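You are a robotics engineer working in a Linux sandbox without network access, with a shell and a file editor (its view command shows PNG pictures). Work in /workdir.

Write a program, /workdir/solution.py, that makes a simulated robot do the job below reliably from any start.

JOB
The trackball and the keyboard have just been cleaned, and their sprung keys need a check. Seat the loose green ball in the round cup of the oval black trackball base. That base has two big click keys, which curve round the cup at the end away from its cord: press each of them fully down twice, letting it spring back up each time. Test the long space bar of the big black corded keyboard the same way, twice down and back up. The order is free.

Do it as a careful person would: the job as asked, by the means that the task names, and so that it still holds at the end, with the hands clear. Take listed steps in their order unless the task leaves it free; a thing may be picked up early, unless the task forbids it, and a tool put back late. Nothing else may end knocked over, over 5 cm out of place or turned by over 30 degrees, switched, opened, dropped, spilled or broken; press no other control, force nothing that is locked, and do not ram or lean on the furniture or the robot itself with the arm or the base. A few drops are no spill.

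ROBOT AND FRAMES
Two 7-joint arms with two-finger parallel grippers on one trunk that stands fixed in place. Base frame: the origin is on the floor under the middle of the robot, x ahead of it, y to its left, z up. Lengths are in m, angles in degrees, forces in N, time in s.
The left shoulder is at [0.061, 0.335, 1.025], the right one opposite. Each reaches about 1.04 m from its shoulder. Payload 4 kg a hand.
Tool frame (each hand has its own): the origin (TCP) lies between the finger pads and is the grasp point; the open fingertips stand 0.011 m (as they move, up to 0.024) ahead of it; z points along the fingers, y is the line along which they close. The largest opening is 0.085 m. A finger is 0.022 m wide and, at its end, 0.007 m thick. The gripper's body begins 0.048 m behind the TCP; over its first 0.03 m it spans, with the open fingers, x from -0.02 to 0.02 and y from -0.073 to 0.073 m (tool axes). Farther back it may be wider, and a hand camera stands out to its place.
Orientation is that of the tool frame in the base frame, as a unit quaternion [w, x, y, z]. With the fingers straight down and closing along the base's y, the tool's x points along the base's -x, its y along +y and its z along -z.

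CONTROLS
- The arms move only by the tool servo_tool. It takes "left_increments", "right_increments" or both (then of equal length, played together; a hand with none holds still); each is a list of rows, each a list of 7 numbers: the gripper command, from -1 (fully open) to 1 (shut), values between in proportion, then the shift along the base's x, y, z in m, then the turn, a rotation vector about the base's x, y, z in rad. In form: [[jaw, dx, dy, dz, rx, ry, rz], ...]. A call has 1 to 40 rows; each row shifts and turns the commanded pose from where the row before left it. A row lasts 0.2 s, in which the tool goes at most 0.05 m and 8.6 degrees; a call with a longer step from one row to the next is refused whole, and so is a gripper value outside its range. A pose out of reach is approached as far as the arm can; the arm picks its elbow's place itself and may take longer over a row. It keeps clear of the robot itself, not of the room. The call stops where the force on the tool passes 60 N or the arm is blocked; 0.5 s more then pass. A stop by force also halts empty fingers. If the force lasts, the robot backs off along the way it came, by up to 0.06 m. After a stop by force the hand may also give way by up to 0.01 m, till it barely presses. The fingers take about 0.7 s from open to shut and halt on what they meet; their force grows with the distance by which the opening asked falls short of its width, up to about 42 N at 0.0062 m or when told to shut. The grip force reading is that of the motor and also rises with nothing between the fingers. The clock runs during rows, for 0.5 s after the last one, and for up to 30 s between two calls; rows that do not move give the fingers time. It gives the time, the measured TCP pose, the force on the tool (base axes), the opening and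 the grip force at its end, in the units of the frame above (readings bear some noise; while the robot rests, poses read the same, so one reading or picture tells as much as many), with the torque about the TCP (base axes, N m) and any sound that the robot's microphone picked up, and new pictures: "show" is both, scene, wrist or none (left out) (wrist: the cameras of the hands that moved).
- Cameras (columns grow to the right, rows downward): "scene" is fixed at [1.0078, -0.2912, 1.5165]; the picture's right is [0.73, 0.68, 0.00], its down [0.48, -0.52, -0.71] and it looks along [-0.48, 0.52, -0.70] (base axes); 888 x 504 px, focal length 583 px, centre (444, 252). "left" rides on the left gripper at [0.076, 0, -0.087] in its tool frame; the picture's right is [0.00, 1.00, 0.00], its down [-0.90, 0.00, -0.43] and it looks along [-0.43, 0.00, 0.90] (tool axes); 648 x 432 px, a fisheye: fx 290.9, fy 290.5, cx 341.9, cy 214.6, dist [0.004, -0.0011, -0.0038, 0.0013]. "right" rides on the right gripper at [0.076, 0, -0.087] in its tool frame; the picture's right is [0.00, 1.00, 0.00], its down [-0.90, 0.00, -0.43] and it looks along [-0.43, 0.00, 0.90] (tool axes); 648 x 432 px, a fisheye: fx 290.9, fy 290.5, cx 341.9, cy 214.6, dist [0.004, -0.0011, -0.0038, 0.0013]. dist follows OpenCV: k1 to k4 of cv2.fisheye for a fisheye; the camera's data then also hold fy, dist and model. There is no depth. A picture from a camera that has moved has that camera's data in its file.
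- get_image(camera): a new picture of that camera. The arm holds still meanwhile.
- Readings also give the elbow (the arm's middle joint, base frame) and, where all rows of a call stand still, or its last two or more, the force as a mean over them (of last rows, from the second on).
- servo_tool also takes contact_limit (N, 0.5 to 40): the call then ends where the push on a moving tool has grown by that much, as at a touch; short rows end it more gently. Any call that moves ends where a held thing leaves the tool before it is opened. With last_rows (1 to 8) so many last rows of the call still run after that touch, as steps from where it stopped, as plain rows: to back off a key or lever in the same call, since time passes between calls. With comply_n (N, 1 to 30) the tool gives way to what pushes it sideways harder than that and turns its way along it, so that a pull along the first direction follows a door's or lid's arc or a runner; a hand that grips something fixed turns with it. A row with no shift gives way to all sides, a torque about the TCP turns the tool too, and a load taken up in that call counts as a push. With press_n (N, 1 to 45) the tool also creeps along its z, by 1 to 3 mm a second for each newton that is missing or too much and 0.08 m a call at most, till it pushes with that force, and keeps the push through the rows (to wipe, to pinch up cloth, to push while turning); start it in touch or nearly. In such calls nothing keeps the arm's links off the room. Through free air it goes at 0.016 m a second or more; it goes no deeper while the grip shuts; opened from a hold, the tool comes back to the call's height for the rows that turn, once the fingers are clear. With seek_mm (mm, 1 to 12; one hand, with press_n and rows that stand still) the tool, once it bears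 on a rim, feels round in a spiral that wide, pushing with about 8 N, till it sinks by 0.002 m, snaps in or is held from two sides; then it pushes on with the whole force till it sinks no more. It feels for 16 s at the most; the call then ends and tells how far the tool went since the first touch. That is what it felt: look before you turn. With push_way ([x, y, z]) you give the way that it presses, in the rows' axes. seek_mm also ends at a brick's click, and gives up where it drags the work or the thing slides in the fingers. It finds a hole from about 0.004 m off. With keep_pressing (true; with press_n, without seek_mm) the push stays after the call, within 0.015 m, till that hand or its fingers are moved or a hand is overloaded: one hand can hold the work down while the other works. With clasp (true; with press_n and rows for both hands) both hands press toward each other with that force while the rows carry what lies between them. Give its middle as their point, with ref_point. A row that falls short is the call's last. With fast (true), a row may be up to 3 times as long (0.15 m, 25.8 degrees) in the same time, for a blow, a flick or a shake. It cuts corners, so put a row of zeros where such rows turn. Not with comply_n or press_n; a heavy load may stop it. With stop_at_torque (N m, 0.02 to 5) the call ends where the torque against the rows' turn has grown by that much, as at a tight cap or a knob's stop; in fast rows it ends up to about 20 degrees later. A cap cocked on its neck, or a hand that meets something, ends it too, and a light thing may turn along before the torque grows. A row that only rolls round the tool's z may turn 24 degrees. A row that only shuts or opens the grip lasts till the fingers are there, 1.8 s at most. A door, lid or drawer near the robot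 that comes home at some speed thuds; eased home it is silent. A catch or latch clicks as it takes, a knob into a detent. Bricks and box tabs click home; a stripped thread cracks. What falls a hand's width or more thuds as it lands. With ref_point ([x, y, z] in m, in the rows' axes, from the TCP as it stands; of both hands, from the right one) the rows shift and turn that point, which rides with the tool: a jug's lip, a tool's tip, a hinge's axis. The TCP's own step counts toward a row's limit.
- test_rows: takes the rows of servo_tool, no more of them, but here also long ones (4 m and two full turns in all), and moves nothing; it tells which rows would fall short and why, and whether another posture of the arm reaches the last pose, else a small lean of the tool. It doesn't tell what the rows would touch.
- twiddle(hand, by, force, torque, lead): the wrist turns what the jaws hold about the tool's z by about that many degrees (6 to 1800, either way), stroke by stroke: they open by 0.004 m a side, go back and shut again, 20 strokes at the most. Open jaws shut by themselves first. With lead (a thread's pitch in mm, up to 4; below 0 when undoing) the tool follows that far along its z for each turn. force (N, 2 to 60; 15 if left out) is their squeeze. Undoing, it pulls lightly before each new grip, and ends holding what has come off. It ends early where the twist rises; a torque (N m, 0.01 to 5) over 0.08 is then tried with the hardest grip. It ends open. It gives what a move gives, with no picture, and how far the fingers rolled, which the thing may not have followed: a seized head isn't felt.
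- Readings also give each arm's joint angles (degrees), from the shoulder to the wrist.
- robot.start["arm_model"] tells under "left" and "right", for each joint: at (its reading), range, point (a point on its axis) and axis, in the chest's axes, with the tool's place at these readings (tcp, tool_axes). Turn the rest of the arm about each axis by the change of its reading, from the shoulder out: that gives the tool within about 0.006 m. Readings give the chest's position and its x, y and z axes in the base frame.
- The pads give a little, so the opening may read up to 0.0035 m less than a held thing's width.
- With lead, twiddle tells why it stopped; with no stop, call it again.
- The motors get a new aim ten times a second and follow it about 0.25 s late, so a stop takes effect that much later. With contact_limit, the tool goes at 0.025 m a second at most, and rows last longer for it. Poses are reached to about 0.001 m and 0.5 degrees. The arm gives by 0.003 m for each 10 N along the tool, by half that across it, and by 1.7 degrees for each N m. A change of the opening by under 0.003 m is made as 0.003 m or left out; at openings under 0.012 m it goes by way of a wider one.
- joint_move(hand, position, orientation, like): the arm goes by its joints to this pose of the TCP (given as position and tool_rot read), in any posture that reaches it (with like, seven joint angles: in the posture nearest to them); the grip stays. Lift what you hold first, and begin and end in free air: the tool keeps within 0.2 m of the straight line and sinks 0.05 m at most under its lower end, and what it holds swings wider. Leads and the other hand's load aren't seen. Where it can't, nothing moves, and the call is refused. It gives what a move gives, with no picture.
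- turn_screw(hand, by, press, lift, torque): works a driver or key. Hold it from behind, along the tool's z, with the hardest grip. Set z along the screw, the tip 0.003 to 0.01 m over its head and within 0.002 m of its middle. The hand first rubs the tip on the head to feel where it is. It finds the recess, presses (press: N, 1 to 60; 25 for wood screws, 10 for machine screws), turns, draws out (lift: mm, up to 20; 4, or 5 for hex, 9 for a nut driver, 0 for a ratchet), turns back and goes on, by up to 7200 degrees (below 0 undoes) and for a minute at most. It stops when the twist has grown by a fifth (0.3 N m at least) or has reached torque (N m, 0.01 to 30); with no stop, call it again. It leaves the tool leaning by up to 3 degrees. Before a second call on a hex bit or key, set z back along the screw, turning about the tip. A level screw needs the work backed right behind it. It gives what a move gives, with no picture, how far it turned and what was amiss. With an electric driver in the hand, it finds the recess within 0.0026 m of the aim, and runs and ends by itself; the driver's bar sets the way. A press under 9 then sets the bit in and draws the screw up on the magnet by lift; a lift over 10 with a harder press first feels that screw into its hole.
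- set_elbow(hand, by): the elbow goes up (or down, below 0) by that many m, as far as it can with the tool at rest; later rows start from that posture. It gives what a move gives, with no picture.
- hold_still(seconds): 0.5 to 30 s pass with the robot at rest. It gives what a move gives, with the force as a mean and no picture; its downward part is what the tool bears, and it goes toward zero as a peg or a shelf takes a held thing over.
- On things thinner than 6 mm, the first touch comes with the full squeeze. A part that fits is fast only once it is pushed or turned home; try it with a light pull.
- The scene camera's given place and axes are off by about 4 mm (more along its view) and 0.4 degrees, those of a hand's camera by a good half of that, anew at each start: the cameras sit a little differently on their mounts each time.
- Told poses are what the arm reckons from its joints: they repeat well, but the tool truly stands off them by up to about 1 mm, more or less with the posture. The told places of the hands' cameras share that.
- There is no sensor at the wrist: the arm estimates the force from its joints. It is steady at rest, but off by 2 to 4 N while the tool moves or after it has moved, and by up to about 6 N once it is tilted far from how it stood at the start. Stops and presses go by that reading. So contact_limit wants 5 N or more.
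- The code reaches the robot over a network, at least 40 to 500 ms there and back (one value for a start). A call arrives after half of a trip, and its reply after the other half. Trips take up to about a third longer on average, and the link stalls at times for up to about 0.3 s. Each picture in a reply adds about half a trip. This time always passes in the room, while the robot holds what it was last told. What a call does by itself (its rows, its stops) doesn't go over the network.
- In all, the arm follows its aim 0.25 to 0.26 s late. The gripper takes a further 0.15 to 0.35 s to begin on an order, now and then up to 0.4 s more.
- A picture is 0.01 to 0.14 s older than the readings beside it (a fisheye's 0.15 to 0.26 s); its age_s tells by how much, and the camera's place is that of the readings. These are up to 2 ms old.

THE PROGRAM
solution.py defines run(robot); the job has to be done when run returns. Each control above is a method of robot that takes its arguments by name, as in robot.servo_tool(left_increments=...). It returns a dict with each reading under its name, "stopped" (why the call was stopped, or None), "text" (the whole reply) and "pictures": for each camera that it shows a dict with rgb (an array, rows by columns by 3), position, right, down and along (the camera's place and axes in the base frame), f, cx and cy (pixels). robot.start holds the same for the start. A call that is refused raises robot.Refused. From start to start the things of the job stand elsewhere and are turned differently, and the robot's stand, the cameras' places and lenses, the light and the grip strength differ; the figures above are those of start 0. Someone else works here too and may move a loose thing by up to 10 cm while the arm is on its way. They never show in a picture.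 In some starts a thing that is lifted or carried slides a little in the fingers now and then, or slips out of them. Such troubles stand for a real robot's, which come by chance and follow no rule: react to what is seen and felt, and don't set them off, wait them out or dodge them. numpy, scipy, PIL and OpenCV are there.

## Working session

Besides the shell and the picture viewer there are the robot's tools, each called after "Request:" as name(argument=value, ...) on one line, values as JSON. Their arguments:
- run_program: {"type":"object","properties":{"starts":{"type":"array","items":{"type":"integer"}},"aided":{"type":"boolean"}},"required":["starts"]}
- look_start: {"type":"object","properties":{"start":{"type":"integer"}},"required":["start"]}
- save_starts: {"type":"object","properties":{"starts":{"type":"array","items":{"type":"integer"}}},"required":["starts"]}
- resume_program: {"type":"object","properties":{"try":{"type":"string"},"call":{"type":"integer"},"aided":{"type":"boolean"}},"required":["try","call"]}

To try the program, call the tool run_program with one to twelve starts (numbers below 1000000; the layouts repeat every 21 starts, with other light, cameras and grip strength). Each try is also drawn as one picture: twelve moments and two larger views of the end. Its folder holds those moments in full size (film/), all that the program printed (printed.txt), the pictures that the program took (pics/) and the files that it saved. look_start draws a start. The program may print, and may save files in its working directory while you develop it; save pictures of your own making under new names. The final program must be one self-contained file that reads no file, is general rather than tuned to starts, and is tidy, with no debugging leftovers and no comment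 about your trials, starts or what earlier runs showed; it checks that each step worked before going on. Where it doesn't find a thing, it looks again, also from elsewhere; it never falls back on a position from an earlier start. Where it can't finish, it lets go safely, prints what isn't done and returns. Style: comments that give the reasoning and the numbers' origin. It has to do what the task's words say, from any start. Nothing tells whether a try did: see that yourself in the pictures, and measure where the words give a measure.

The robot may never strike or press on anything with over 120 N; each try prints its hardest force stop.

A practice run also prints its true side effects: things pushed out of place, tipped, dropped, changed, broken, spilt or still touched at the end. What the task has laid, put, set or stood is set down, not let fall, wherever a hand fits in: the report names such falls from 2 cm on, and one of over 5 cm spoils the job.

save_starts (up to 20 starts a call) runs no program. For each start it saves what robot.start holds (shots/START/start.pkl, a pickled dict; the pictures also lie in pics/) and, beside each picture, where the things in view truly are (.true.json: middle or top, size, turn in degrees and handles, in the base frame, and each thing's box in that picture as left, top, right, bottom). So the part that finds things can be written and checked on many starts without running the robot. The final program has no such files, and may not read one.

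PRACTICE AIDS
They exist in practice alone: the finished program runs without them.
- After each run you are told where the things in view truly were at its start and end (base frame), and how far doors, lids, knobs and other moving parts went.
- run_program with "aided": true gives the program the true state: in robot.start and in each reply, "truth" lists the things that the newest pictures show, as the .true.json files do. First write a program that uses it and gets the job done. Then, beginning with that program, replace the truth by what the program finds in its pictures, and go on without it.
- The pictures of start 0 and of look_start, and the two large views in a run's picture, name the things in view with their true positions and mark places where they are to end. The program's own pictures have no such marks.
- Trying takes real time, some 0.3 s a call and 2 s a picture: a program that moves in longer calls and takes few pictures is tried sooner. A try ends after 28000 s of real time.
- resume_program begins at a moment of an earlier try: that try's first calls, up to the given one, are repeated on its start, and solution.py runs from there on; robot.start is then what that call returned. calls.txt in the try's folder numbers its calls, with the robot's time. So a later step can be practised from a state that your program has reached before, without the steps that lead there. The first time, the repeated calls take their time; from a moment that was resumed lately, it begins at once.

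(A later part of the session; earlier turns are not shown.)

View /workdir/runs/032_start43/film.png

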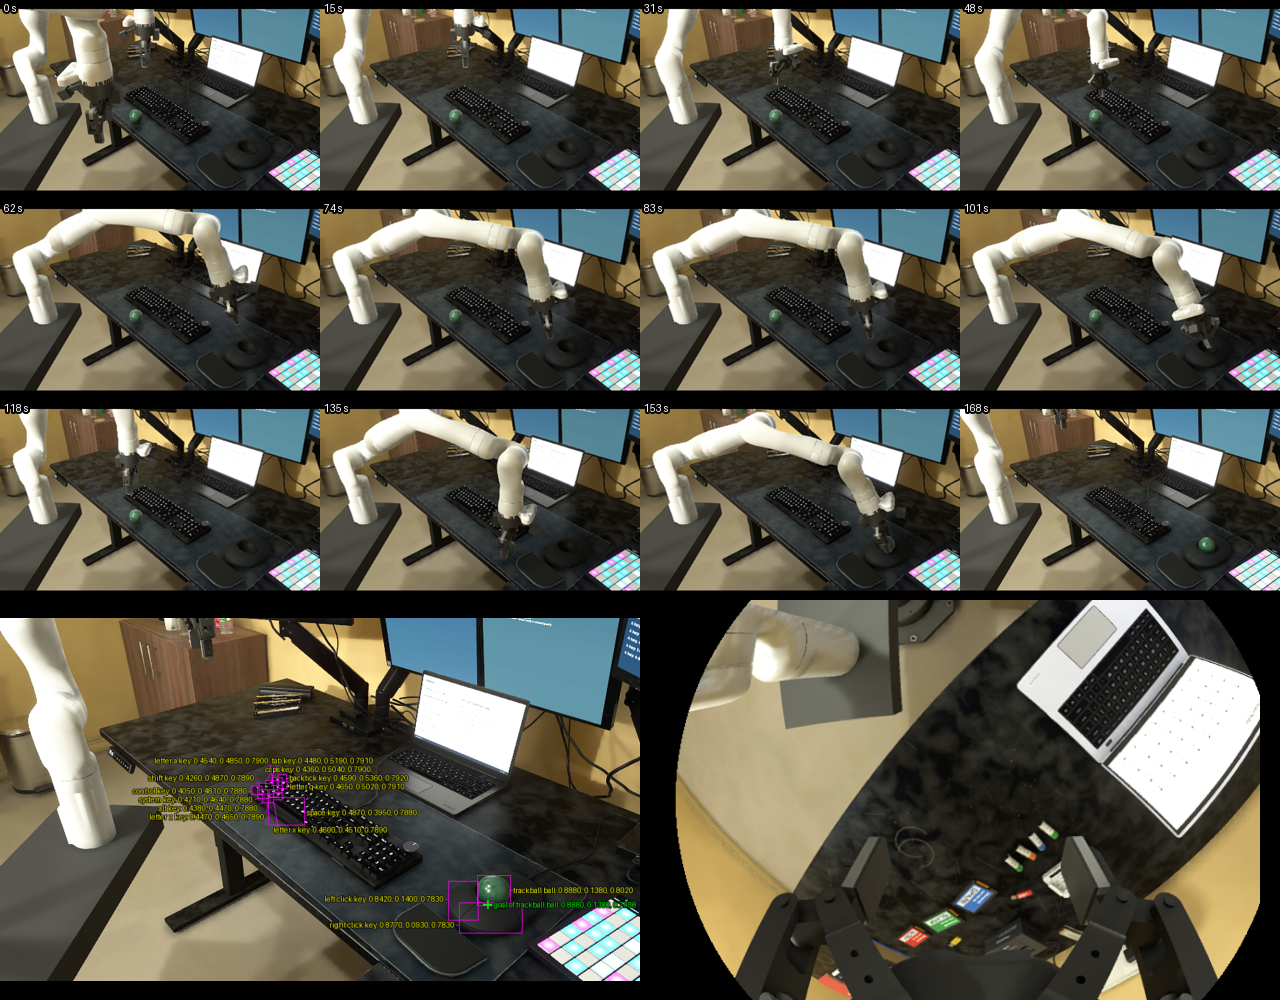

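```bash
cd /workdir && ls dev runs | head -150 | tr '\n' ' '; for f in dev/exp_head.py dev/exp[0-9]*.py; do echo "#### $f"; cat $f | head -70; done | cut -c1-190 | head -420
```

```text
dev: a.png b.png balldata.py base.py base2.py ex.sh ex2.py exp1.py exp10.py exp2.py exp3.py exp4.py exp5.py exp6.py exp7.py exp8.py exp9.py exp_head.py exps.py held.py m0.png m12.png m18.png m6.png mont.py p_ball.py p_base.py p_head.py p_kb.py rep.py summ.py t1.py t10.py t11.py t12.py t13.py t14.py t15.py t2.py t3.py t4.py t5.py t6.py t7.py t8.py t9.py tail.py vis.py  runs: 003_start6 004_start2 005_start0 005_start1 005_start3 005_start4 005_start6 005_start8 006_start0 006_start6 007_start2 007_start6 008_start2 008_start6 009_start2 010_start2 010_start4 011_start2 012_start2 012_start4 013_start2 013_start4 014_start2 014_start4 015_start1 015_start3 015_start5 015_start8 016_start10 016_start12 016_start7 016_start9 017_start11 017_start13 017_start16 017_start18 017_start20 017_start7 018_start14 018_start15 018_start17 018_start19 018_start21 018_start22 018_start23 018_start24 018_start25 018_start26 018_start27 018_start35 019_start35 020_start35 021_start35 022_start35 023_start1 023_start12 023_start6 024_start1 024_start12 024_start16 024_start24 024_start27 024_start7 025_start1 025_start12 025_start16 025_start24 025_start27 026_start10 026_start18 026_start20 026_start22 026_start8 027_start10 027_start12 027_start16 027_start18 027_start19 027_start35 027_start5 027_start8 028_start5 029_start10 029_start19 029_start35 029_start5 030_start10 030_start19 030_start35 030_start5 031_start18 031_start19 031_start35 031_start5 032_start40 032_start41 032_start42 032_start43 032_start44 #### dev/exp_head.py


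# ---- experiment harness
def _truth(r, name, key):
    return [t for t in r["truth"] if t["name"] == name][0][key]


def _n(r):
    return (r.get("heard") or "").count("click")


def row(d):
    return [0, 0, d, 0, 0, 0]


def exp_setup(robot):
    job = Job(robot)
    job.survey()
    job.desk = 0.764
    job.measure_base()
    job.hand.grip(SHUT)
    return job


def exp_aim(job, angle, share=0.5, least=15, turn=0.0, lean_vec=None):
    """Go over the key; gives the TCP place where a 5 N touch stops, roll, lean."""
    hand = job.hand
    spot = placed(shell_point(np.radians(angle), share), job.base)
    roll = hand.bearing(spot) + turn
    top, lean = hand.pose_for(spot, SHUT_TIP, roll, least=least)
    if lean_vec is not None:
        lean = lean_vec
        top = spot - tool_axes(roll, lean) @ SHUT_TIP
    top += FINGER_HALF_WIDTH * np.sin(np.linalg.norm(lean)) * UP
    hand.go(top + HOVER * UP, roll, lean)
    hand.go(top + 0.012 * UP, speed=0.05, within=0.002)
    hand.play([row(-0.0008)] * 37 + [row(HOVER), row(0), row(0)], contact_limit=TOUCH, last_rows=3)
    return np.array([*top[:2], hand.position[2] - HOVER]), roll, lean

#### dev/exp1.py


def dome_height(pts, base):
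    q = seen_from(base, pts)
    r, a = np.hypot(q[:, 0], q[:, 1]), np.arctan2(q[:, 1], q[:, 0])
    share = np.clip((r - RING_RADIUS) / (oval_radius(a) - RING_RADIUS), 0, 1)
    return q[:, 2] - shell_point(a, share)[:, 2]


def exp_click(self):
    hand = self.hand
    self.measure_base()
    hand.grip(SHUT)
    for angle, share in ((140, 0.5), (220, 0.5)):
        angle = np.radians(angle)
        spot = placed(shell_point(angle, share), self.base)
        roll = hand.bearing(spot)
        top, lean = hand.pose_for(spot, [0, 0, SHUT_TIP], roll, least=15)
        tip = np.array([[x, y, SHUT_TIP] for x in np.linspace(-.011, .011, 9) for y in (-.007, 0, .007)]) @ tool_axes(roll, lean).T + top
        h = dome_height(tip, self.base)
        top = top - h.min() * UP
        q = seen_from(self.base, tip[h.argmin()])
        hand.go(top + 0.04 * UP, roll, lean)
        hand.go(top + 0.008 * UP, roll, lean, speed=0.08, within=0.002)
        hand.play([[0, 0, -0.002, 0, 0, 0]] * 10, contact_limit=6)
        bottom = np.array([*top[:2], hand.position[2]])
        print("DBG BOTTOM", round(1000 * (bottom[2] - top[2]), 1), np.degrees([angle, np.linalg.norm(lean), np.arctan2(q[1], q[0])]).round(), share, np.hypot(*q[:2]).round(4))
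        hand.play([[0, 0, 0.02, 0, 0, 0]])
        def row(d):
            return [0, 0, d, 0, 0, 0]

        def cup(r):
            return np.array([t["handles"][0] for t in r["truth"] if t["name"] == "left click key"][0]) * [1, 1, 0]
        r = hand.play([row(0)])
        bottom = bottom - cup(r) + (cup(r) - cup0 if angle > 3 else 0)
        cup0 = cup(r)
        out = UP * np.cos(0.45) + heading(self.base[3] + angle) * np.sin(0.45)
        for style in "abcd" * (10 if angle < 3 else 22):
            hand.go(bottom + cup(r) + 0.006 * UP, roll, lean, speed=0.15, within=0.002)
            if style == "a":
                r = hand.play([row(-0.0008)] * 30 + [row(0.049)], contact_limit=5, last_rows=1)
            elif style == "b":
                r = hand.play([row(-0.0008)] * 30 + [[*0.049 * out, 0, 0, 0]], contact_limit=5, last_rows=1)
            elif style == "c":
                r = hand.play([row(-0.0008)] * 30 + [row(0.09)], contact_limit=5, last_rows=1, fast=True)
            elif style == "d":
                r = hand.play([row(-0.0008)] * 30 + [[*0.025 * out, 0, 0, 0]], contact_limit=5, last_rows=1)
            print("DBG EXP", style, 0, r.get("heard"), (r["stopped"] or "")[:20])
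        hand.rise_to(top[2] + 0.04)


Job.test_click_keys = exp_click
Job.seat_ball = lambda self: None


def exp_press(self, top, roll, lean, travel):
    hand = self.hand
    hand.go(top + 0.04 * UP, roll, lean)
    for _ in range(2):
        hand.go(top + 0.012 * UP, roll, lean, speed=0.08, within=0.0015)
        r = hand.play([[0, 0, -0.002, 0, 0, 0]] * 14, contact_limit=TOUCH)
        z = hand.position[2]
        r2 = hand.play([[0, 0, 0.03, 0, 0, 0]])
        print("DBG SPACE", z, r.get("heard"), r2.get("heard"))
    return z


Job.press_twice = exp_press
#### dev/exp10.py


def run(robot):
    job = exp_setup(robot)
    hand = job.hand
    rng = np.random.default_rng(int(abs(hand.position[0]) * 1e4))
    for rep in range(3):
        for side in (1, -1):
            for name, top in zip(("a140", "a150"), job.click_key_aims(side)):
                depth = job.press(top)
                if depth is None:
                    continue
                low = top - depth * UP
                print("DBG AIM", side, name, round(depth * 1000, 1), np.degrees([hand.roll - hand.bearing(top), np.linalg.norm(hand.lean)]).round())
                for _ in range(16):
                    hand.go(low + (0.005 + rng.uniform(0, 0.0016)) * UP, speed=0.12, within=0.002)
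                    r = hand.play([row(-0.0008)] * 25 + [row(HOVER), row(0), row(0)], contact_limit=TOUCH, last_rows=3)
                    print("DBG EXP", side, name, "%d%s" % (_n(r), "" if "a touch" in r["text"] else "?"))
#### dev/exp2.py

def arc(hand, d):
    """A row that lifts the TCP by d, turning about the shoulder."""
    arm = hand.position - hand.shoulder
    axis = np.cross(arm, UP) / np.linalg.norm(arm[:2])
    w = axis * d / np.linalg.norm(arm)
    return [*np.cross(w, arm), *w]


def run(robot):
    job = exp_setup(robot)
    hand = job.hand
    for rep in range(2):
        job.measure_base()
        low, roll, lean = exp_aim(job, 140)
        for style in "vabc" * 7:
            step, mk = {"v": (0.0008, row), "a": (0.0008, lambda d: arc(hand, d)), "b": (0.002, lambda d: arc(hand, d)), "c": (0.004, lambda d: arc(hand, d))}[style]
            hand.go(low + 0.008 * UP, roll, lean, speed=0.1, within=0.002)
            d = hand.position[2] - low[2] + 0.003
            n = int(round(d / step))
            r1 = hand.play([mk(-d / n)] * n)
            k1 = max(t.get("now", 0) for t in r1["truth"] if "click key" in t["name"])
            r3 = hand.play([mk(0.002)] * 6 if rep == 0 else [mk(0.045), row(0)])
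            print("DBG EXP", rep, style, "%d%d%s" % (_n(r1), _n(r3), "" if k1 > 0.0011 else "?"))
        hand.go(low + 0.05 * UP)
#### dev/exp3.py


# ---- experiment: run every search path
def run(robot):
    job = Job(robot)
    n = 0
    for view in job.overviews():
        n += 1
        job.desk = 0.764
        kb = job.spot_keyboard(view)
        print("EXP overview", n, None if kb is None else kb, job.spot_base(view), job.spot_ball(view))
    job.desk = None
    robot_start = robot.start
    job.survey()
    for view in job.wide_views():
        n += 1
        print("EXP wide", n, job.spot_keyboard(view), job.spot_base(view), job.spot_ball(view))
    job.measure_base()
    print("EXP base", job.base)
    job.finish()
#### dev/exp4.py


# ---- experiment: the ball is let go of in mid-carry, once
_carry = Job.carry_to
_state = {"n": 0}


def _carry_to(self, point, height, roll=None, speed=0.08, least=0):
    ok = _carry(self, point, height, roll, speed, least)
    _state["n"] += 1
    where = _state.get("where")
    near = np.linalg.norm(np.asarray(point)[:2] - self.base[:2])
    hit = {0: _state["n"] == 1, 1: _state["n"] == 2, 2: height > 0.045 and least == 30, 3: near < 0.01}[where]
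    if hit and not _state.get("done"):
        _state["done"] = True
        print("EXP let go at", self.hand.position, "mode", where)
        self.hand.grip(OPEN)
        self.hand.grip(SHUT)
        return self.holding()
    return ok


Job.carry_to = _carry_to


def run(robot):
    import os
    job = Job(robot)
    job.survey()
    b = [t for t in robot.start["truth"] if t["name"] == "trackball ball"]
    _state["where"] = int(round(abs(robot.start["right_position"][0]) * 1e4)) % 4
    job.keyboard = job.find("keyboard", job.keyboard, job.spot_keyboard, job.inspect_keyboard)
    try:
        job.seat_ball()
        print("done ball")
    except Failed as t:
        print("NOT DONE", t)
    job.finish()
#### dev/exp5.py


# ---- experiment: the remembered places are 10 cm off; or the keyboard is never found
_find, _rng = Job.find, np.random.default_rng(int(__import__("time").time()))


def _find2(self, name, last_seen, spot, inspect):
    if last_seen is not None:
        last_seen = last_seen.copy()
        last_seen[:3] += 0.1 * heading(_rng.uniform(0, 7))
    print("DBG find", name, last_seen)
    return _find(self, name, last_seen, spot, inspect)


_run0 = run


def run(robot):
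    if int(round(abs(robot.start["right_position"][0]) * 1e4)) % 4 == 2:
        Job.spot_keyboard = lambda self, view: None
        print("EXP no keyboard")
    else:
        Job.find = _find2
    _run0(robot)
#### dev/exp6.py


def run(robot):
    job = exp_setup(robot)
    hand = job.hand
    rng = np.random.default_rng(1)
    for side in (1, -1):
        for share in (0.35, 0.5, 0.65, 0.8):
            job.measure_base()
            low, roll, lean = exp_aim(job, side * 140, share)
            for style in "pq" * 5 + "c" * 2:
                hand.go(low + (0.007 + rng.uniform(0, 0.0016)) * UP, roll, lean, speed=0.08, within=0.002)
                if style == "c":
                    d = hand.position[2] - low[2] + 0.003
                    n = int(round(d / 0.002))
                    r1 = hand.play([row(-d / n)] * n)
                    r3 = hand.play([row(0.002)] * 6)
                    print("DBG EXP", side, share, style, "%d%d" % (_n(r1), _n(r3)))
                else:
                    step = 0.0008 if style == "p" else 0.0004
                    r = hand.play([row(-step)] * 37 + [row(HOVER), row(0), row(0)], contact_limit=TOUCH, last_rows=3)
                    print("DBG EXP", side, share, style, "%d%s" % (_n(r), "" if "a touch" in r["text"] else "?"))
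#### dev/exp7.py


def run(robot):
    job = Job(robot)
    job.survey()
    hand = job.hand
    top = next(job.space_bar_aims())
    hand.go(top + 0.008 * UP, speed=0.05, within=0.002)

    def now(r):
        return round(1000 * _truth(r, "space key", "now"), 2)

    def to(goal, step):
        out = []
        r = hand.play([row(0)])
        for _ in range(40):
            if (now(r) >= goal) if step < 0 else (now(r) <= goal):
                break
            r = hand.play([row(step)])
            out.append("%s%s" % (now(r), "*" * _n(r)))
        print("DBG EXP", goal, *out)
    to(0.1, -0.001)
    to(3.99, -0.0003)
    for goal in (3.2, 2.6, 2.0, 1.4, 0.8):
        to(goal, 0.0004)
        to(3.99, -0.0005)
    hand.go(top + HOVER * UP)
#### dev/exp8.py


def run(robot):
    job = exp_setup(robot)
    hand = job.hand
    rng = np.random.default_rng(int(abs(hand.position[0]) * 1e4))
    for rep in range(2):
        for side, share in ((1, 0.5), (1, 0.75), (-1, 0.35), (-1, 0.65)):
            job.measure_base()
            low, roll, lean = exp_aim(job, side * 140, share)
            out = heading(job.base[3] + side * np.radians(140))
            for tilt in (0, 12, 25) * 8:
                way = UP * np.cos(np.radians(tilt)) + out * np.sin(np.radians(tilt))
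                hand.go(low + (0.005 + rng.uniform(0, 0.0016)) * way, roll, lean, speed=0.12, within=0.002)
                r = hand.play([[*(-0.0008 * way), 0, 0, 0]] * 25 + [row(HOVER), row(0), row(0)], contact_limit=TOUCH, last_rows=3)
                print("DBG EXP", side, share, tilt, "%d%s" % (_n(r), "" if "a touch" in r["text"] else "?"))
#### dev/exp9.py


def run(robot):
    job = exp_setup(robot)
    hand = job.hand
    rng = np.random.default_rng(int(abs(hand.position[0]) * 1e4))
    for rep in range(2):
        for angle, share, least, turn in ((220, .25, 15, 0), (220, .4, 50, 0), (205, .45, 15, 0), (205, .75, 15, 0), (250, .4, 15, 0),
                                          (220, .45, 15, 45), (220, .45, 15, -45), (220, .45, 15, 90)):
            job.measure_base()
            low, roll, lean = exp_aim(job, angle, share, least, np.radians(turn))
            for _ in range(12):
                hand.go(low + (0.005 + rng.uniform(0, 0.0016)) * UP, roll, lean, speed=0.12, within=0.002)
                r = hand.play([row(-0.0008)] * 25 + [row(HOVER), row(0), row(0)], contact_limit=TOUCH, last_rows=3)
                print("DBG EXP", angle, share, least, turn, "%d%s" % (_n(r), "" if "a touch" in r["text"] else "?"))
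```

```bash
cd /workdir && grep -l "press_n" -r dev runs/*/ 2>/dev/null | head -20; cat dev/ex.sh; cat dev/exps.py | head -60; cat dev/ex2.py | head -80; grep -h "press_n" runs/*/calls.txt | cut -c1-200 | head
```

```text
runs/008_start2/solution.py
runs/008_start6/solution.py
for d in /workdir/runs/$(ls /workdir/runs | tail -1 | cut -c1-3)_*; do echo $d; grep "DBG EXP" $d/log.txt | awk '{k=$3" "$4; a[k]=a[k]" "$5} END{for(k in a) print k, a[k]}' | sort; done
import sys,re,collections
for f in sys.argv[1:]:
    key=-1; R=collections.defaultdict(list)
    for l in open(f):
        if 'BOTTOM' in l: key+=1; print(l.strip())
        if l.startswith('DBG EXP'):
            p=l.split(); R[(key,p[2])].append(str(l.count('click'))+('s' if 'stopped' in l else '')+'(%d)'%round(float(p[3])))
    for k in sorted(R): print(k,' '.join(R[k]))
import sys,glob,collections
tot=collections.defaultdict(list)
for d in sorted(glob.glob(f'/workdir/runs/{sys.argv[1]}_start*')):
    s=int(d.split('start')[-1]); lay='90' if s%21 in (6,8,12,16,18) else '45'
    cur=collections.defaultdict(list)
    for l in open(d+'/log.txt'):
        if l.startswith('DBG EXP'):
            w=l.split()[2:]; cur[tuple(w[:-1])].append(w[-1])
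    for k,v in cur.items(): tot[(lay,)+k].append(('' if len(v[0].rstrip('?'))==1 else ',').join(v))
for k in sorted(tot): print(*k,' | ',*tot[k])
```

```bash
cd /workdir && for r in 006 007 008 009 010 011 012 013 014; do for d in runs/${r}_*; do echo "== $d"; ls $d | tr '\n' ' '; echo; grep -h "EXP" $d/log.txt $d/printed.txt 2>/dev/null | cut -c1-60 | awk '{$1="";print}' | sort | uniq -c | sort -k3 | head -14; done; done | head -150
```

```text
== runs/006_start0
calls.txt film film.png log.txt pics pics.pkl printed.txt solution.py 
== runs/006_start6
calls.txt film film.png log.txt pics pics.pkl printed.txt solution.py 
== runs/007_start2
calls.txt film film.png log.txt pics pics.pkl printed.txt solution.py 
      1  EXP 0 -0.1 click None
      1  EXP 0 -1.1 click None
      1  EXP 0 -1.3 click None
      1  EXP 0 -1.4 click None
      1  EXP 0 -3.2 click click
      1  EXP 0 -3.5 click None
      1  EXP 0 -3.5 click click
      1  EXP 0 -4.0 click None
      2  EXP 1 -0.9 click None
      1  EXP 1 -1.2 click None
      1  EXP 1 -1.4 click, click None
      1  EXP 1 -3.4 click click
      1  EXP 1 -3.8 click click, click
      1  EXP 1 -4.2 click None
== runs/007_start6
calls.txt film film.png log.txt pics pics.pkl printed.txt solution.py 
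      1  EXP 0 -2.8 click None
      1  EXP 0 -2.9 click None
      2  EXP 0 -2.9 click, click None
      1  EXP 0 -3.1 click None
      2  EXP 0 -3.3 click None
      1  EXP 0 -3.5 click None
      1  EXP 1 -2.3 click None
      1  EXP 1 -2.7 click None
      2  EXP 1 -2.8 click None
      2  EXP 1 -3.3 click None
      1  EXP 1 -3.6 click None
      1  EXP 1 -3.7 click None
      1  EXP 2 -2.9 click None
      2  EXP 2 -3.0 click None
== runs/008_start2
calls.txt film film.png log.txt pics pics.pkl printed.txt solution.py 
      1  EXP A 0.1 [-0.1, -2.6, 1.2] None | click
      1  EXP A 0.8 [-1.1, -0.7, 0.0] None | None
      1  EXP A 1.0 [0.8, -1.0, 0.6] None | None
      1  EXP A 1.1 [-0.9, -1.3, 0.6] None | None
      1  EXP A 1.7 [1.6, -1.9, 0.9] None | None
      1  EXP A 1.7 [2.0, -1.5, 0.5] None | None
      1  EXP A 1.9 [-0.9, -3.4, 1.8] click | None
      1  EXP A 2.1 [0.0, -1.1, 1.3] click | None
      1  EXP A 2.1 [0.1, -1.4, 1.1] click | click
      1  EXP A 2.8 [-0.1, -0.8, 2.4] click | None
      1  EXP A 2.8 [-0.1, -1.1, 1.8] click | None
      1  EXP A 3.0 [0.3, -0.8, 2.0] None | None
      1  EXP B -1.1 [0.3, -0.5, 1.5] click | None stopped in row
      1  EXP B -1.2 [0.4, -3.2, -0.1] click | None stopped in row
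== runs/008_start6
calls.txt film film.png log.txt pics pics.pkl printed.txt solution.py 
      1  EXP A 0.5 [2.2, -0.1, 0.6] None | None
      1  EXP A 1.4 [1.5, -2.0, 1.4] None | None
      1  EXP A 1.7 [0.8, -0.5, 2.4] None | None
      1  EXP A 1.8 [1.1, -1.7, 0.7] None | None
      1  EXP A 1.8 [1.3, -2.0, -0.4] None | None
      1  EXP A 1.9 [1.9, -2.1, 1.0] None | None
      1  EXP A 2.0 [0.8, -0.6, 1.9] None | None
      1  EXP A 2.7 [1.7, -0.6, 0.2] None | None
      1  EXP A 2.8 [1.2, -2.2, 0.9] None | None
      1  EXP A 3.4 [1.1, -0.8, 1.3] None | None
      1  EXP A 3.6 [2.8, -0.2, 1.2] None | None
      1  EXP A 4.3 [2.1, -1.4, 2.2] None | None
      1  EXP B -2.3 [0.5, -0.6, 2.0] click | None stopped in row
      1  EXP B -2.6 [-0.3, -0.1, 2.4] click | None stopped in row
== runs/009_start2
calls.txt film film.png log.txt pics pics.pkl printed.txt solution.py 
      1  EXP F -0.1 [-0.7, -1.6, 3.2] click | None
      1  EXP F -0.2 [0.7, -3.1, 4.8] click | None
      1  EXP F -0.2 [1.8, -1.3, 3.3] click | None
      1  EXP F -0.3 [-2.0, -2.1, 4.3] click | None
      1  EXP F -0.4 [0.4, -2.3, 2.8] click | None
      1  EXP F -0.5 [-0.3, -1.9, 3.3] click | None
      1  EXP F -0.5 [-1.4, -2.6, 3.4] click | None
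      1  EXP F -0.7 [-1.7, -2.0, 3.9] click | None
      1  EXP F -0.7 [-2.3, 0.1, 1.9] click | None
      1  EXP F -1.0 [-1.9, -1.7, 5.8] click | None
      1  EXP F -1.1 [-1.4, -1.0, 2.3] click, click, click, click
      1  EXP F -1.6 [-2.7, -1.3, 4.1] click | None
      1  EXP F -2.3 [0.2, -0.9, 2.7] click | None
      1  EXP F -2.4 [-2.7, 0.5, 4.6] click, click, click | None
== runs/010_start2
calls.txt film film.png log.txt pics pics.pkl printed.txt solution.py 
      1  EXP H -2.1 click
      1  EXP H -2.3 click
      1  EXP H -3.5 click
      1  EXP H -3.8 click
      1  EXP H -3.9 click
      1  EXP H -4.0 click
      2  EXP H -4.1 click
      2  EXP H -4.2 click
      1  EXP H -5.2 click, click
      1  EXP H -5.7 click
      1  EXP H -6.0 click
      1  EXP H -6.1 click
      2  EXP H -6.9 click
      1  EXP H -7.2 click, click
== runs/010_start4
calls.txt film film.png log.txt pics pics.pkl printed.txt solution.py 
      1  EXP H -3.9 click
      1  EXP H -5.1 click
      1  EXP H -5.4 click
      2  EXP H -5.7 click
      1  EXP H -6.0 click, click
      1  EXP H -6.1 click
      1  EXP H -6.2 click
      2  EXP H -6.3 click
      1  EXP H -6.4 click
      3  EXP H -6.7 click
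      1  EXP H -6.9 click
      1  EXP H -7.1 click
      1  EXP H -7.5 click
      1  EXP H -7.9 click, click
== runs/011_start2
calls.txt film film.png log.txt pics pics.pkl printed.txt solution.py 
      1  EXP K -0.1 click
      1  EXP K -0.2 click
      1  EXP K -0.7 click
      1  EXP K -0.8 click
      1  EXP K -1.1 click
      2  EXP K -1.2 click
      1  EXP K -1.3 click
      1  EXP K -1.4 click
      1  EXP K -1.5 click
      1  EXP K -1.6 click
      2  EXP K -1.8 click
      1  EXP K -1.8 click, click
      1  EXP K -1.9 click
      2  EXP K -2.0 click
== runs/012_start2
calls.txt film film.png log.txt pics pics.pkl printed.txt solution.py 
      1  EXP K15 -0.5 click | None
      2  EXP K15 -0.9 click | None
      1  EXP K15 -1.2 click | None
      1  EXP K15 -1.4 click | None
      1  EXP K15 -1.6 click | None
      1  EXP K15 -2.0 click | None
      1  EXP K15 -2.2 click | None
      1  EXP K15 -2.5 click, click | None
      1  EXP K15 -2.7 click | None
      1  EXP K15 -3.0 click, click | None
      1  EXP K15 -3.1 click | None
      1  EXP K15 -3.1 click, click | None
      1  EXP K15 -3.5 click, click, click, click | None
      1  EXP K15 -4.0 click | None
== runs/012_start4
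calls.txt film film.png log.txt pics pics.pkl printed.txt solution.py 
```

```bash
cd /workdir && grep EXP runs/028_start5/log.txt | cut -c1-220; python3 dev/ex2.py 031; python3 dev/ex2.py 030; python3 dev/ex2.py 029;  python3 dev/ex2.py 027
```

```text
DBG EXP 0.1 -0.0 -0.0 -0.0 -0.0 -0.0 -0.0 -0.0 -0.0 -0.0 -0.0 0.8
DBG EXP 3.99 1.6 1.6 1.6 2.4 2.4* 2.4 3.2 3.2 3.2 4.0
DBG EXP 3.2 4.0 2.8
DBG EXP 3.99 3.6 3.6 4.0
DBG EXP 2.6 4.0 4.0 3.9 2.7 2.7 2.7 1.6
DBG EXP 3.99 2.4 2.4* 3.2 4.0
DBG EXP 2.0 4.0 2.9 2.8 2.8 1.7
DBG EXP 3.99 2.4* 2.5 3.3 3.3 4.0
DBG EXP 1.4 4.0 4.0 2.9 2.9 2.9 1.7 1.7 1.7 0.6
DBG EXP 3.99 1.4 1.5 2.3 2.3 3.1* 4.0
DBG EXP 0.8 3.9 2.7 2.8 2.7 1.5 1.6 1.6 0.5
DBG EXP 3.99 1.3 1.3 2.3 2.2 3.0* 3.0 3.8 4.0
45 -1 a140  |  111111111111111111111111111111111111111111111111 111111111111111111111111111111111111111111111111 111111111111111112211211111111111111111112211111
45 -1 a150  |  111111111111111111211211111111111111121211111111 111111111111111111121111111111111111111111111111 111111211111111111111111111112111111111121111111
45 1 a140  |  111111111111111111111111112221111111111111111111 111111111411111111112111111111111111111121111121 111111111111111111111111111111111111111111111111
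45 1 a150  |  111111121111111111111111111111111111111111111111 111211111111111111111111211111111111111211111111 112121111111111121211121111211211111242112111111
90 -1 a140  |  111111111111111111111111111112211111111121111111
90 -1 a150  |  111111111111111111111111111121111111111111111111
90 1 a140  |  111111111121111111111111111111111111111111111111
90 1 a150  |  111131111111111111111111111111111111111111111111
45 205 0.45 15 0  |  111111121112111111111111 111111131111111111111111 111111111111111111111111 111111111111111111111111
45 205 0.75 15 0  |  111111111111111121111121 221121212211111222122211 211111112111111112111111 111121111111111111113111
45 220 0.25 15 0  |  111121111221111111111111 111113112111211111111111 111111111111111111121111 111121111111111111312111
45 220 0.4 50 0  |  111111111211111111111111 111111111111111111111111 111111111111111121111111 111111111121111111111111
45 220 0.45 15 -45  |  111111111111111111111111 111111211111212111111111 111111111111111111111111 111111111112112111111111
45 220 0.45 15 45  |  111111111111111111111111 121111112112111111212121 111112111121121211112111 111111111112111111111111
45 220 0.45 15 90  |  111111111111111111111111 111111111111111111111111 121111111111111111111111 111111111111111111111111
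45 250 0.4 15 0  |  112111212111121112221111 111111111111221111111211 112231111111111211131212 111211111121121211111111
45 -1 0.35 0  |  1111111111121221 1111131111111111 1111111111111111 1311211111111111
45 -1 0.35 12  |  1112222311131111 1111121111222111 1121111111211311 1121311211111111
45 -1 0.35 25  |  3212113222231111 2113314121111321 1111211211111431 1111111111111113
45 -1 0.65 0  |  1111111111113121 1221111111121111 1111111111112121 1112111111111111
45 -1 0.65 12  |  2111211111111111 1111131111111111 1111111111311111 1111111211211111
45 -1 0.65 25  |  2112212111221112 1321212111121111 1211111121111331 1111111111111111
45 1 0.5 0  |  1111122211111112 1312111121111111 1211211111221112 1111111112121222
45 1 0.5 12  |  2241211422414124 1114222112111111 1112111111412311 2141141412344222
45 1 0.5 25  |  1214111441111123 1311111411212121 1111441121241212 2122422312421242
45 1 0.75 0  |  1111111111111111 1111113111111111 1111111111111111 1111111211111111
45 1 0.75 12  |  1311111111121111 1211121111211111 4111311121112121 4111211211111211
45 1 0.75 25  |  2111111111112113 1141311214112121 2123411214212212 1232111111411122
45 -1 0.35 c  |  10,10 10,10 10,10 10,10
45 -1 0.35 p  |  11211 11111 11111 11111
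45 -1 0.35 q  |  11111 11111 11111 11211
45 -1 0.5 c  |  10,10 10,10 10,10 10,11
45 -1 0.5 p  |  11111 12111 11111 11111
45 -1 0.5 q  |  11111 11112? 11111 11121
45 -1 0.65 c  |  10,11 20,10 12,10 10,10
45 -1 0.65 p  |  11311 22113 11111 11111
45 -1 0.65 q  |  11111 11121 11111 11211
45 -1 0.8 c  |  10,10 10,10 10,10 14,10
45 -1 0.8 p  |  11111 11121 21111 11121
45 -1 0.8 q  |  12212 11121 11111 21111
45 1 0.35 c  |  11,11 11,21 11,11 21,11
45 1 0.35 p  |  12111 11112 11121 21111
45 1 0.35 q  |  21121 21122 11112 31112
45 1 0.5 c  |  21,21 11,11 11,11 10,30
45 1 0.5 p  |  12124 21111 11112 11111
45 1 0.5 q  |  11323 11111 12212 14111
45 1 0.65 c  |  10,12 21,11 11,21 10,10
45 1 0.65 p  |  11111 11111 11131 11111
45 1 0.65 q  |  11111 11111 11121 11111
45 1 0.8 c  |  10,11 10,10 11,10 10,10
45 1 0.8 p  |  11111 11211 11111 11111
45 1 0.8 q  |  13111 11111 11111 11111
90 -1 0.35 c  |  10,10 10,10 10,10 10,10
90 -1 0.35 p  |  11111 11111 11111 11111
90 -1 0.35 q  |  11111 11111 11111 11111
90 -1 0.5 c  |  11,10 10,10 10,10 10,11
90 -1 0.5 p  |  11111 11111 11111 11111
90 -1 0.5 q  |  11111 11111 11111 11111
90 -1 0.65 c  |  10,10 10,10 12,10 10,10
90 -1 0.65 p  |  11111 11111 21111 11111
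90 -1 0.65 q  |  11111 11111 11111 11111
90 -1 0.8 c  |  11,13 10,10 12,10 10,20
90 -1 0.8 p  |  11111 11211 11111 11111
90 -1 0.8 q  |  11111 11111 11111 11111
90 1 0.35 c  |  10,20 11,12 10,10 10,10
90 1 0.35 p  |  11111 11111 11111 11111
90 1 0.35 q  |  11111 11211 21122 12111
90 1 0.5 c  |  10,20 11,10 10,11 10,20
90 1 0.5 p  |  11111 21111 11111 11111
90 1 0.5 q  |  21112 11111 12112 11221
90 1 0.65 c  |  10,10 23,20 11,20 12,10
90 1 0.65 p  |  11111 21111 11111 11111
90 1 0.65 q  |  11112 21211 11111 12111
90 1 0.8 c  |  10,11 11,11 10,10 10,10
90 1 0.8 p  |  11111 11111 11111 11111
90 1 0.8 q  |  11111 11121 11111 11111
```

```bash
cd /workdir && for r in 019 020 021 022; do echo "== $r"; python3 dev/ex2.py $r | cut -c1-200; sed -n '/^# ---- experiment harness/,/^# ---- development wrapper/p' runs/${r}_start35/solution.py | sed -n '/^def run/,/^# ---- dev/p' | cut -c1-170 | head -32; done
```

```text
== 019
45 140 a 1 0 0 -0.5 2.2  |  0.0012
45 140 a 1 0 0 0.0 2.5  |  0.0012
45 140 a 1 0 0 1.1 4.1  |  0.0012
45 140 a 1 0 0 1.3 4.3  |  0.0012
45 140 a 1 0 0 1.8 4.9  |  0.0012
45 140 a 1 0 1 -0.3 4.3  |  0.0012
45 140 a 1 0 1 0.5 1.3  |  0.0012
45 140 a 1 0 1 0.5 3.6  |  0.0012
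45 140 a 1 0 1 0.7 2.7  |  0.0012
45 140 a 1 0 1 1.8 2.6  |  0.0012
45 140 a 1 0 2 0.1 2.5  |  0.0012
45 140 a 2 0 0 1.3 4.2  |  0.0012
45 140 b 1 0 0 -0.4 1.2  |  0.0012
45 140 b 1 0 0 0.2 0.5  |  0.0012
45 140 b 1 0 0 0.7 1.4  |  0.0012
45 140 b 1 0 0 1.4 3.6  |  0.0012
45 140 b 1 0 1 0.2 2.0  |  0.0012
45 140 b 1 0 1 0.9 1.9  |  0.0012
45 140 b 1 0 1 1.2 3.5  |  0.0012
45 140 b 1 0 2 0.2 0.5  |  0.0012
45 140 b 2 0 0 0.0 2.8  |  0.0012
45 140 b 2 0 1 1.5 2.7  |  0.0012
45 140 b 3 0 0 1.0 1.9  |  0.0012
45 140 b 3 0 0 1.9 3.0  |  0.0012
45 140 c 1 0 1 -0.7 1.5  |  0.0012
45 140 c 1 0 1 0.0 2.1  |  0.0012
45 140 c 1 0 1 0.2 3.8  |  0.0012
45 140 c 1 0 1 0.3 3.3  |  0.0012
45 140 c 1 0 1 0.3 3.9  |  0.0012
45 140 c 1 0 1 0.5 2.4  |  0.0012
45 140 c 1 0 1 0.9 2.0  |  0.0012
45 140 c 1 0 1 0.9 3.3  |  0.0012
45 140 c 1 0 1 1.6 3.7  |  0.0012
45 140 c 1 0 1 1.7 3.5  |  0.0012
45 140 c 1 0 1 1.9 4.7  |  0.0012
45 140 c 3 0 1 1.2 2.1  |  0.0012
45 140 d 1 0 0 -0.3 6.0  |  0.0012
45 140 d 1 0 0 -0.8 5.3  |  0.0012
45 140 d 1 0 0 0.7 6.8  |  0.0012
45 140 d 1 0 0 1.5 6.5  |  0.0012
45 140 d 1 0 0 1.6 8.4  |  0.0012
45 140 d 1 0 1 -0.4 5.7  |  0.0012
45 140 d 1 0 1 0.5 6.5  |  0.0012
45 140 d 1 0 1 0.6 7.2  |  0.0012
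45 140 d 2 0 0 0.1 4.9  |  0.0012
45 140 d 2 0 0 0.2 5.1  |  0.0012
45 140 d 2 0 0 0.9 6.9  |  0.0012
45 140 d 2 0 0 1.1 7.9  |  0.0012
45 220 a 1 0 0 -0.3 1.8  |  0.0012
45 220 a 1 0 0 -0.4 2.5  |  0.0012
45 220 a 1 0 0 0.0 2.6  |  0.0012
45 220 a 1 0 0 0.0 3.1  |  0.0012
45 220 a 1 0 0 0.1 3.9  |  0.0012
45 220 a 1 0 0 0.3 2.1  |  0.0012
45 220 a 1 0 0 0.5 3.3  |  0.0012
45 220 a 1 0 0 0.7 4.4  |  0.0012
45 220 a 1 0 0 0.9 2.4  |  0.0012
45 220 a 1 0 0 1.0 2.1  |  0.0012
45 220 a 1 0 0 1.0 3.9  |  0.0012
45 220 a 1 0 1 0.7 2.1  |  0.0012
45 220 b 1 0 0 0.2 1.3  |  0.0011
45 220 b 1 0 0 0.2 3.1  |  0.0012
45 220 b 1 0 0 0.4 1.8  |  0.0012
45 220 b 1 0 0 0.5 2.7  |  0.0012
45 220 b 1 0 0 0.5 3.1  |  0.0012
45 220 b 1 0 0 0.5 4.1  |  0.0012
45 220 b 1 0 0 0.8 3.0  |  0.0012
45 220 b 1 0 0 1.1 3.0  |  0.0012
45 220 b 1 0 0 1.4 2.3  |  0.0012
45 220 b 1 0 1 0.0 2.9  |  0.0012
45 220 b 2 0 0 1.2 3.7  |  0.0012
45 220 b 2 0 1 -0.2 4.0  |  0.0012
45 220 c 1 0 0 -0.3 2.7  |  0.0012
45 220 c 1 0 0 0.2 2.7  |  0.0012
45 220 c 1 0 0 0.2 3.1  |  0.0012
45 220 c 1 0 0 0.2 3.2  |  0.0012
45 220 c 1 0 0 0.4 3.4  |  0.0012
45 220 c 1 0 0 0.6 2.8  |  0.0012,0.0012
45 220 c 1 0 0 1.2 2.8  |  0.0012
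45 220 c 1 0 1 0.2 2.6  |  0.0012
45 220 c 1 0 1 1.0 4.0  |  0.0012
45 220 c 1 0 1 1.1 3.1  |  0.0012
45 220 c 2 0 0 1.2 3.8  |  0.0012
45 220 d 1 0 0 -0.1 6.0  |  0.0012
45 220 d 1 0 0 -0.2 6.6  |  0.0012
45 220 d 1 0 0 -0.3 6.6  |  0.0012
45 220 d 1 0 0 -0.4 3.2  |  0.0012
45 220 d 1 0 0 -0.4 5.5  |  0.0012
45 220 d 1 0 0 -0.5 5.1  |  0.0012
45 220 d 1 0 0 -0.5 6.2  |  0.0012
45 220 d 1 0 0 -0.9 5.0  |  0.0012
45 220 d 1 0 0 0.4 4.9  |  0.0012
45 220 d 1 0 0 0.4 7.0  |  0.0012
45 220 d 1 0 0 0.5 5.8  |  0.0012
45 220 d 1 0 0 0.6 6.1  |  0.0012
def run(robot):
    job = exp_setup(robot)
    hand = job.hand
    for angle in (140, 220):
        for rep in range(3):
            if rep:
                job.measure_base()
            low, roll, lean = exp_aim(job, angle)
            for style in "abcd" * 4:
                step, depth, lift = {"a": (0.0008, 0.001, [0.049]), "b": (0.003, 0.001, [0.049]),
                                     "c": (0.0008, 0.001, [0.002] * 6), "d": (0.0008, 0.004, [0.049])}[style]
                hand.go(low + 0.008 * UP, roll, lean, speed=0.1, within=0.002)
                d = hand.position[2] - low[2] + depth
                n = int(round(d / step))
                r1 = hand.play([row(-d / n)] * n)
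                z1, f1 = hand.position[2] - low[2], r1[hand.side + "_force"][2]
                k1 = max(t.get("now", 0) for t in r1["truth"] if "click key" in t["name"])
                r2 = robot.hold_still(seconds=2)
                r3 = hand.play([row(x) for x in lift] + [row(0)])
                print("DBG EXP", angle, style, _n(r1), _n(r2), _n(r3), round(1000 * z1, 1), f1, k1)
            hand.go(low + 0.05 * UP)


# ---- development wrapper
== 020
45 -0.0003 0 [ 0.2 0.6 -0.1] [-0.8, 0.0, 2.8] 0.0012 [9.9, 68.7, -3.2, 36.9, 3.4, 51.5,  |  -1.0]
45 -0.0003 0 [ 0.2 0.6 -0.1] [-0.9, 0.0, 2.3] 0.0012 [9.9, 68.7, -3.2, 36.9, 3.4, 51.5,  |  -1.0]
45 -0.0003 0 [ 0.2 0.6 -0.1] [-1.2, 0.1, 1.9] 0.0012 [9.9, 68.7, -3.2, 36.8, 3.4, 51.6,  |  -1.0]
45 -0.0003 0 [0.2 0.7 0.4] [-0.4, -0.1, 1.4] 0.0009 [9.9, 68.7, -3.2, 36.7, 3.4, 51.7,  |  -1.0]
45 -0.0003 0 [0.2 0.7 0.5] [-0.4, -0.1, 1.4] 0.0009 [9.9, 68.7, -3.2, 36.7, 3.4, 51.7,  |  -1.0]
45 -0.0003 0 [0.3 0.5 1.9] [-0.1, 0.2, 0.4] -0.0 [9.9, 68.6, -3.2, 36.6, 3.4, 51.9,  |  -1.0]
45 -0.0003 0 [0.3 0.5 1.9] [0.0, 0.2, 0.4] -0.0 [9.9, 68.6, -3.2, 36.6, 3.4, 51.9,  |  -1.0]
45 -0.0003 0 [0.3 0.5 2. ] [-0.1, 0.2, 0.4] -0.0 [9.9, 68.6, -3.2, 36.6, 3.4, 51.9,  |  -1.0]
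45 -0.0003 0 [0.3 0.7 1.2] [-0.4, 0.2, 0.9] 0.0002 [9.9, 68.7, -3.2, 36.7, 3.4, 51.8,  |  -1.0]
45 -0.0003 0 [0.3 0.7 1.2] [-0.5, 0.3, 0.9] 0.0002 [9.9, 68.7, -3.2, 36.7, 3.4, 51.8,  |  -1.0]
45 -0.0003 0 [0.3 0.9 2.6] [0.7, 1.3, -0.2] -0.0 [9.9, 68.6, -3.2, 36.6, 3.4, 52.0,  |  -1.0]
45 -0.0003 0 [0.3 0.9 2.8] [0.6, 1.3, -0.2] -0.0 [9.9, 68.6, -3.2, 36.6, 3.4, 52.0,  |  -1.0]
45 -0.0003 0 [0.3 0.9 2.8] [0.7, 1.3, -0.2] -0.0 [9.9, 68.6, -3.2, 36.6, 3.4, 52.0,  |  -1.0]
45 -0.0003 0 [0.4 0.7 1.3] [-0.4, 0.3, 0.9] 0.0002 [9.9, 68.7, -3.2, 36.7, 3.4, 51.8,  |  -1.0]
45 -0.0003 0 [0.4 0.7 4.1] [-0.4, 0.4, -0.4] -0.0 [9.9, 68.5, -3.2, 36.5, 3.4, 52.2,  |  -1.0]
45 -0.0003 1 [ 0.2 0.6 -0.1] [-1.2, 0.0, 2.1] 0.0012 [9.9, 68.7, -3.2, 36.8, 3.4, 51.6,  |  -1.0]
45 -0.0003 1 [0.2 0.7 0.6] [-0.5, -0.1, 1.4] 0.0008 [9.9, 68.7, -3.2, 36.7, 3.4, 51.7,  |  -1.0]
45 -0.001 0 [ 0.2 -0.4 1.8] [-1.0, -1.0, 2.0] -0.0 [10.0, 68.2, -3.2, 37.7, 3.6, 50.8,  |  -0.7]
45 -0.001 0 [ 0.3 -0.4 2.1] [-1.0, -1.0, 2.1] -0.0 [10.0, 68.2, -3.2, 37.7, 3.6, 50.9,  |  -0.7]
45 -0.001 0 [ 0.3 -0.5 0.8] [-0.6, -0.5, 2.3] 0.0007 [10.0, 68.3, -3.2, 37.7, 3.6, 50.7,  |  -0.7]
45 -0.001 0 [ 0.4 -0.4 0.2] [-1.4, -0.5, 4.3] 0.0012 [10.0, 68.3, -3.2, 37.9, 3.6, 50.5,  |  -0.7]
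45 -0.001 1 [ 0.4 -0.4 0.3] [-0.7, -0.6, 3.0] 0.0012 [10.0, 68.4, -3.2, 37.8, 3.6, 50.6,  |  -0.7]
45 0.0003 0 [ 0.2 0.6 -0.1] [-0.6, -0.1, 3.0] 0.0012 [9.9, 68.7, -3.2, 36.9, 3.4, 51.5,  |  -1.0]
45 0.0003 0 [ 0.2 0.6 -0.1] [-0.6, 0.0, 3.0] 0.0012 [9.9, 68.7, -3.2, 36.9, 3.4, 51.5,  |  -1.0]
45 0.0003 0 [ 0.2 0.6 -0.1] [-0.7, -0.1, 3.0] 0.0012 [9.9, 68.7, -3.2, 36.9, 3.4, 51.5,  |  -1.0]
45 0.0003 0 [-0.1 0.6 -0.1] [-1.4, -0.1, 1.6] 0.0012 [9.9, 68.7, -3.2, 36.8, 3.4, 51.7,  |  -1.0]
45 0.0003 0 [-0.1 0.6 -0.2] [-0.8, -0.1, 1.9] 0.0012 [9.9, 68.7, -3.2, 36.9, 3.4, 51.6,  |  -1.0]
45 0.0003 0 [-0.1 0.6 0.2] [-1.7, -0.1, 1.5] 0.0009 [9.9, 68.7, -3.2, 36.8, 3.4, 51.7,  |  -1.0]
45 0.0003 0 [-0.1 0.6 0.4] [-0.8, -0.2, 1.5] 0.0007 [9.9, 68.6, -3.2, 37.0, 3.4, 51.6,  |  -1.0]
45 0.0003 0 [-0.1 0.7 1.9] [-0.4, 0.1, 0.1] -0.0 [9.9, 68.5, -3.2, 36.8, 3.4, 51.8,  |  -1.0]
45 0.0003 0 [-0.1 0.7 1.9] [-0.5, 0.0, 0.0] -0.0 [9.9, 68.5, -3.2, 36.8, 3.4, 51.8,  |  -1.0]
45 0.0003 0 [-0.1 0.7 1.9] [-0.5, 0.1, 0.1] -0.0 [9.9, 68.5, -3.2, 36.8, 3.4, 51.8,  |  -1.0]
45 0.0003 0 [-0.1 0.8 2.9] [-0.6, 0.0, -0.8] -0.0 [9.9, 68.5, -3.2, 36.8, 3.4, 51.9,  |  -1.0]
45 0.0003 0 [-0.1 0.9 2.8] [-0.6, 0.0, -0.9] -0.0 [9.9, 68.5, -3.2, 36.8, 3.4, 51.9,  |  -1.0]
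45 0.0003 0 [-0.1 0.9 2.9] [-0.6, 0.0, -0.8] -0.0 [9.9, 68.5, -3.2, 36.8, 3.4, 51.9,  |  -1.0]
45 0.0003 0 [-0.1 0.9 3. ] [-0.6, 0.0, -0.9] -0.0 [9.9, 68.5, -3.2, 36.8, 3.4, 51.9,  |  -1.0]
45 0.0003 0 [-0.2 0.7 1. ] [-0.7, -0.3, 1.3] 0.0003 [9.9, 68.6, -3.2, 36.9, 3.4, 51.7,  |  -1.0]
45 0.0003 0 [-0.2 0.7 1. ] [-0.8, -0.2, 1.2] 0.0003 [9.9, 68.6, -3.2, 36.9, 3.4, 51.7,  |  -1.0]
45 0.0003 0 [0.1 0.7 4.3] [-0.8, -0.8, 0.5] -0.0 [9.9, 68.4, -3.2, 36.7, 3.4, 52.0,  |  -1.0]
45 0.001 0 [ 0.1 -0.3 0.2] [-0.4, -0.8, 2.9] 0.0012 [10.0, 68.4, -3.2, 37.8, 3.6, 50.7,  |  -0.7]
45 0.001 0 [ 0.4 -0.4 0.2] [-0.7, -0.7, 4.1] 0.0012 [10.0, 68.4, -3.2, 37.8, 3.6, 50.5,  |  -0.7]
45 0.001 0 [-0. -0.2 3.7] [-0.9, 0.0, -0.6] -0.0 [10.0, 68.1, -3.2, 37.8, 3.6, 50.9,  |  -0.7]
45 0.001 0 [-0.1 -0.3 1.2] [-0.7, -1.1, 1.7] -0.0 [10.0, 68.2, -3.2, 37.9, 3.6, 50.7,  |  -0.7]
45 0.001 0 [-0.1 -0.3 2.4] [-1.0, 0.0, 0.6] -0.0 [10.0, 68.1, -3.2, 37.8, 3.6, 50.8,  |  -0.7]
def run(robot):
    job = exp_setup(robot)
    hand = job.hand
    for angle in (140,):
        low, roll, lean = exp_aim(job, angle)
        for step in (0.0003, 0.001):
            hand.go(low + 0.004 * UP, roll, lean, speed=0.1, within=0.002)
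            n = int(round(0.005 / step))
            for k, d in enumerate([-step] * n + [step] * n):
                r = hand.play([row(d)])
                k1 = max(t.get("now", 0) for t in r["truth"] if "click key" in t["name"])
                print("DBG EXP", d, _n(r), (1000 * (hand.position - low)).round(1), r[hand.side + "_force"], k1, r[hand.side + "_joint angles"])
        hand.go(low + 0.05 * UP)
    print("DBG", r["text"])
    print("DBG", [t for t in r["truth"] if "click key" in t["name"] or "base" in t["name"]])


# ---- development wrapper
== 021
45 a110 a  |  10,10,10,10,10,10
45 a110 c  |  11,20,11,11,11,11
45 a165 a  |  10,10,10,20,10,10
45 a165 c  |  10,10,11,10,11,11
45 base a  |  11,10,10,10,10,10
45 base c  |  11,11,11,21,11,11
45 base2 a  |  11,10,10,11,10,11
45 base2 c  |  12,11,11,21,21,11
45 jaw.7 a  |  10,10,10,10,10,11
45 jaw.7 c  |  11,11,10,11,11,11
45 lean48 a  |  10,10,10,10,10,11
45 lean48 c  |  10,11,10,11,10?,11
45 roll45 a  |  11,10,10,30,11,11
45 roll45 c  |  41,22,11,21,11,11
45 roll90 a  |  20,21,10,11,11,10
45 roll90 c  |  12,31,21,22,11,12
45 sh.25 a  |  11,10,11,10,11,10
45 sh.25 c  |  11,10,10,20,11,10
45 sh.75 a  |  10,10,11,10,10,10
45 sh.75 c  |  10,10,10,10,10,10
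def run(robot):
    job = exp_setup(robot)
    hand = job.hand
    V = {"base": {}, "roll90": dict(turn=1.57), "roll45": dict(turn=0.8), "jaw.7": dict(jaw=0.7), "lean48": dict(least=48), "sh.25": dict(share=0.25), "sh.75": dict(share
         "a110": dict(angle=110), "a165": dict(angle=165), "base2": {}}
    for name, v in V.items():
        v = dict(v)
        job.measure_base()
        hand.grip(v.pop("jaw", SHUT))
        low, roll, lean = exp_aim(job, v.pop("angle", 140), **v)
        for style in "ac" * 6:
            step, depth, lift = {"a": (0.0008, 0.002, [0.049]), "c": (0.0008, 0.002, [0.002] * 6)}[style]
            hand.go(low + 0.008 * UP, roll, lean, speed=0.1, within=0.002)
            d = hand.position[2] - low[2] + depth
            n = int(round(d / step))
            r1 = hand.play([row(-d / n)] * n)
            k1 = max(t.get("now", 0) for t in r1["truth"] if "click key" in t["name"])
            r3 = hand.play([row(x) for x in lift] + [row(0)])
            print("DBG EXP", name, style, "%d%d%s" % (_n(r1), _n(r3), "" if k1 > 0.0011 else "?"))
        hand.go(low + 0.05 * UP)


# ---- development wrapper
== 022
45 0 a  |  41,20,11,30,21,11?,21
45 0 b  |  31,11,11,21,20,41,30
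45 0 c  |  10,31,11,11,20,41?,21?
45 0 v  |  11,11,11,11,11,11,11
45 1 a  |  20,40,10,32,20,40,30
45 1 b  |  40,11,30,20,21,40,10
45 1 c  |  40,20,20,30,11,20,40
45 1 v  |  10,11,11,10,11,10,20
def run(robot):
    job = exp_setup(robot)
    hand = job.hand
    for rep in range(2):
        job.measure_base()
        low, roll, lean = exp_aim(job, 140)
        for style in "vabc" * 7:
            step, mk = {"v": (0.0008, row), "a": (0.0008, lambda d: arc(hand, d)), "b": (0.002, lambda d: arc(hand, d)), "c": (0.004, lambda d: arc(hand, d))}[style]
            hand.go(low + 0.008 * UP, roll, lean, speed=0.1, within=0.002)
            d = hand.position[2] - low[2] + 0.003
            n = int(round(d / step))
            r1 = hand.play([mk(-d / n)] * n)
            k1 = max(t.get("now", 0) for t in r1["truth"] if "click key" in t["name"])
            r3 = hand.play([mk(0.002)] * 6 if rep == 0 else [mk(0.045), row(0)])
            print("DBG EXP", rep, style, "%d%d%s" % (_n(r1), _n(r3), "" if k1 > 0.0011 else "?"))
        hand.go(low + 0.05 * UP)


# ---- development wrapper
```

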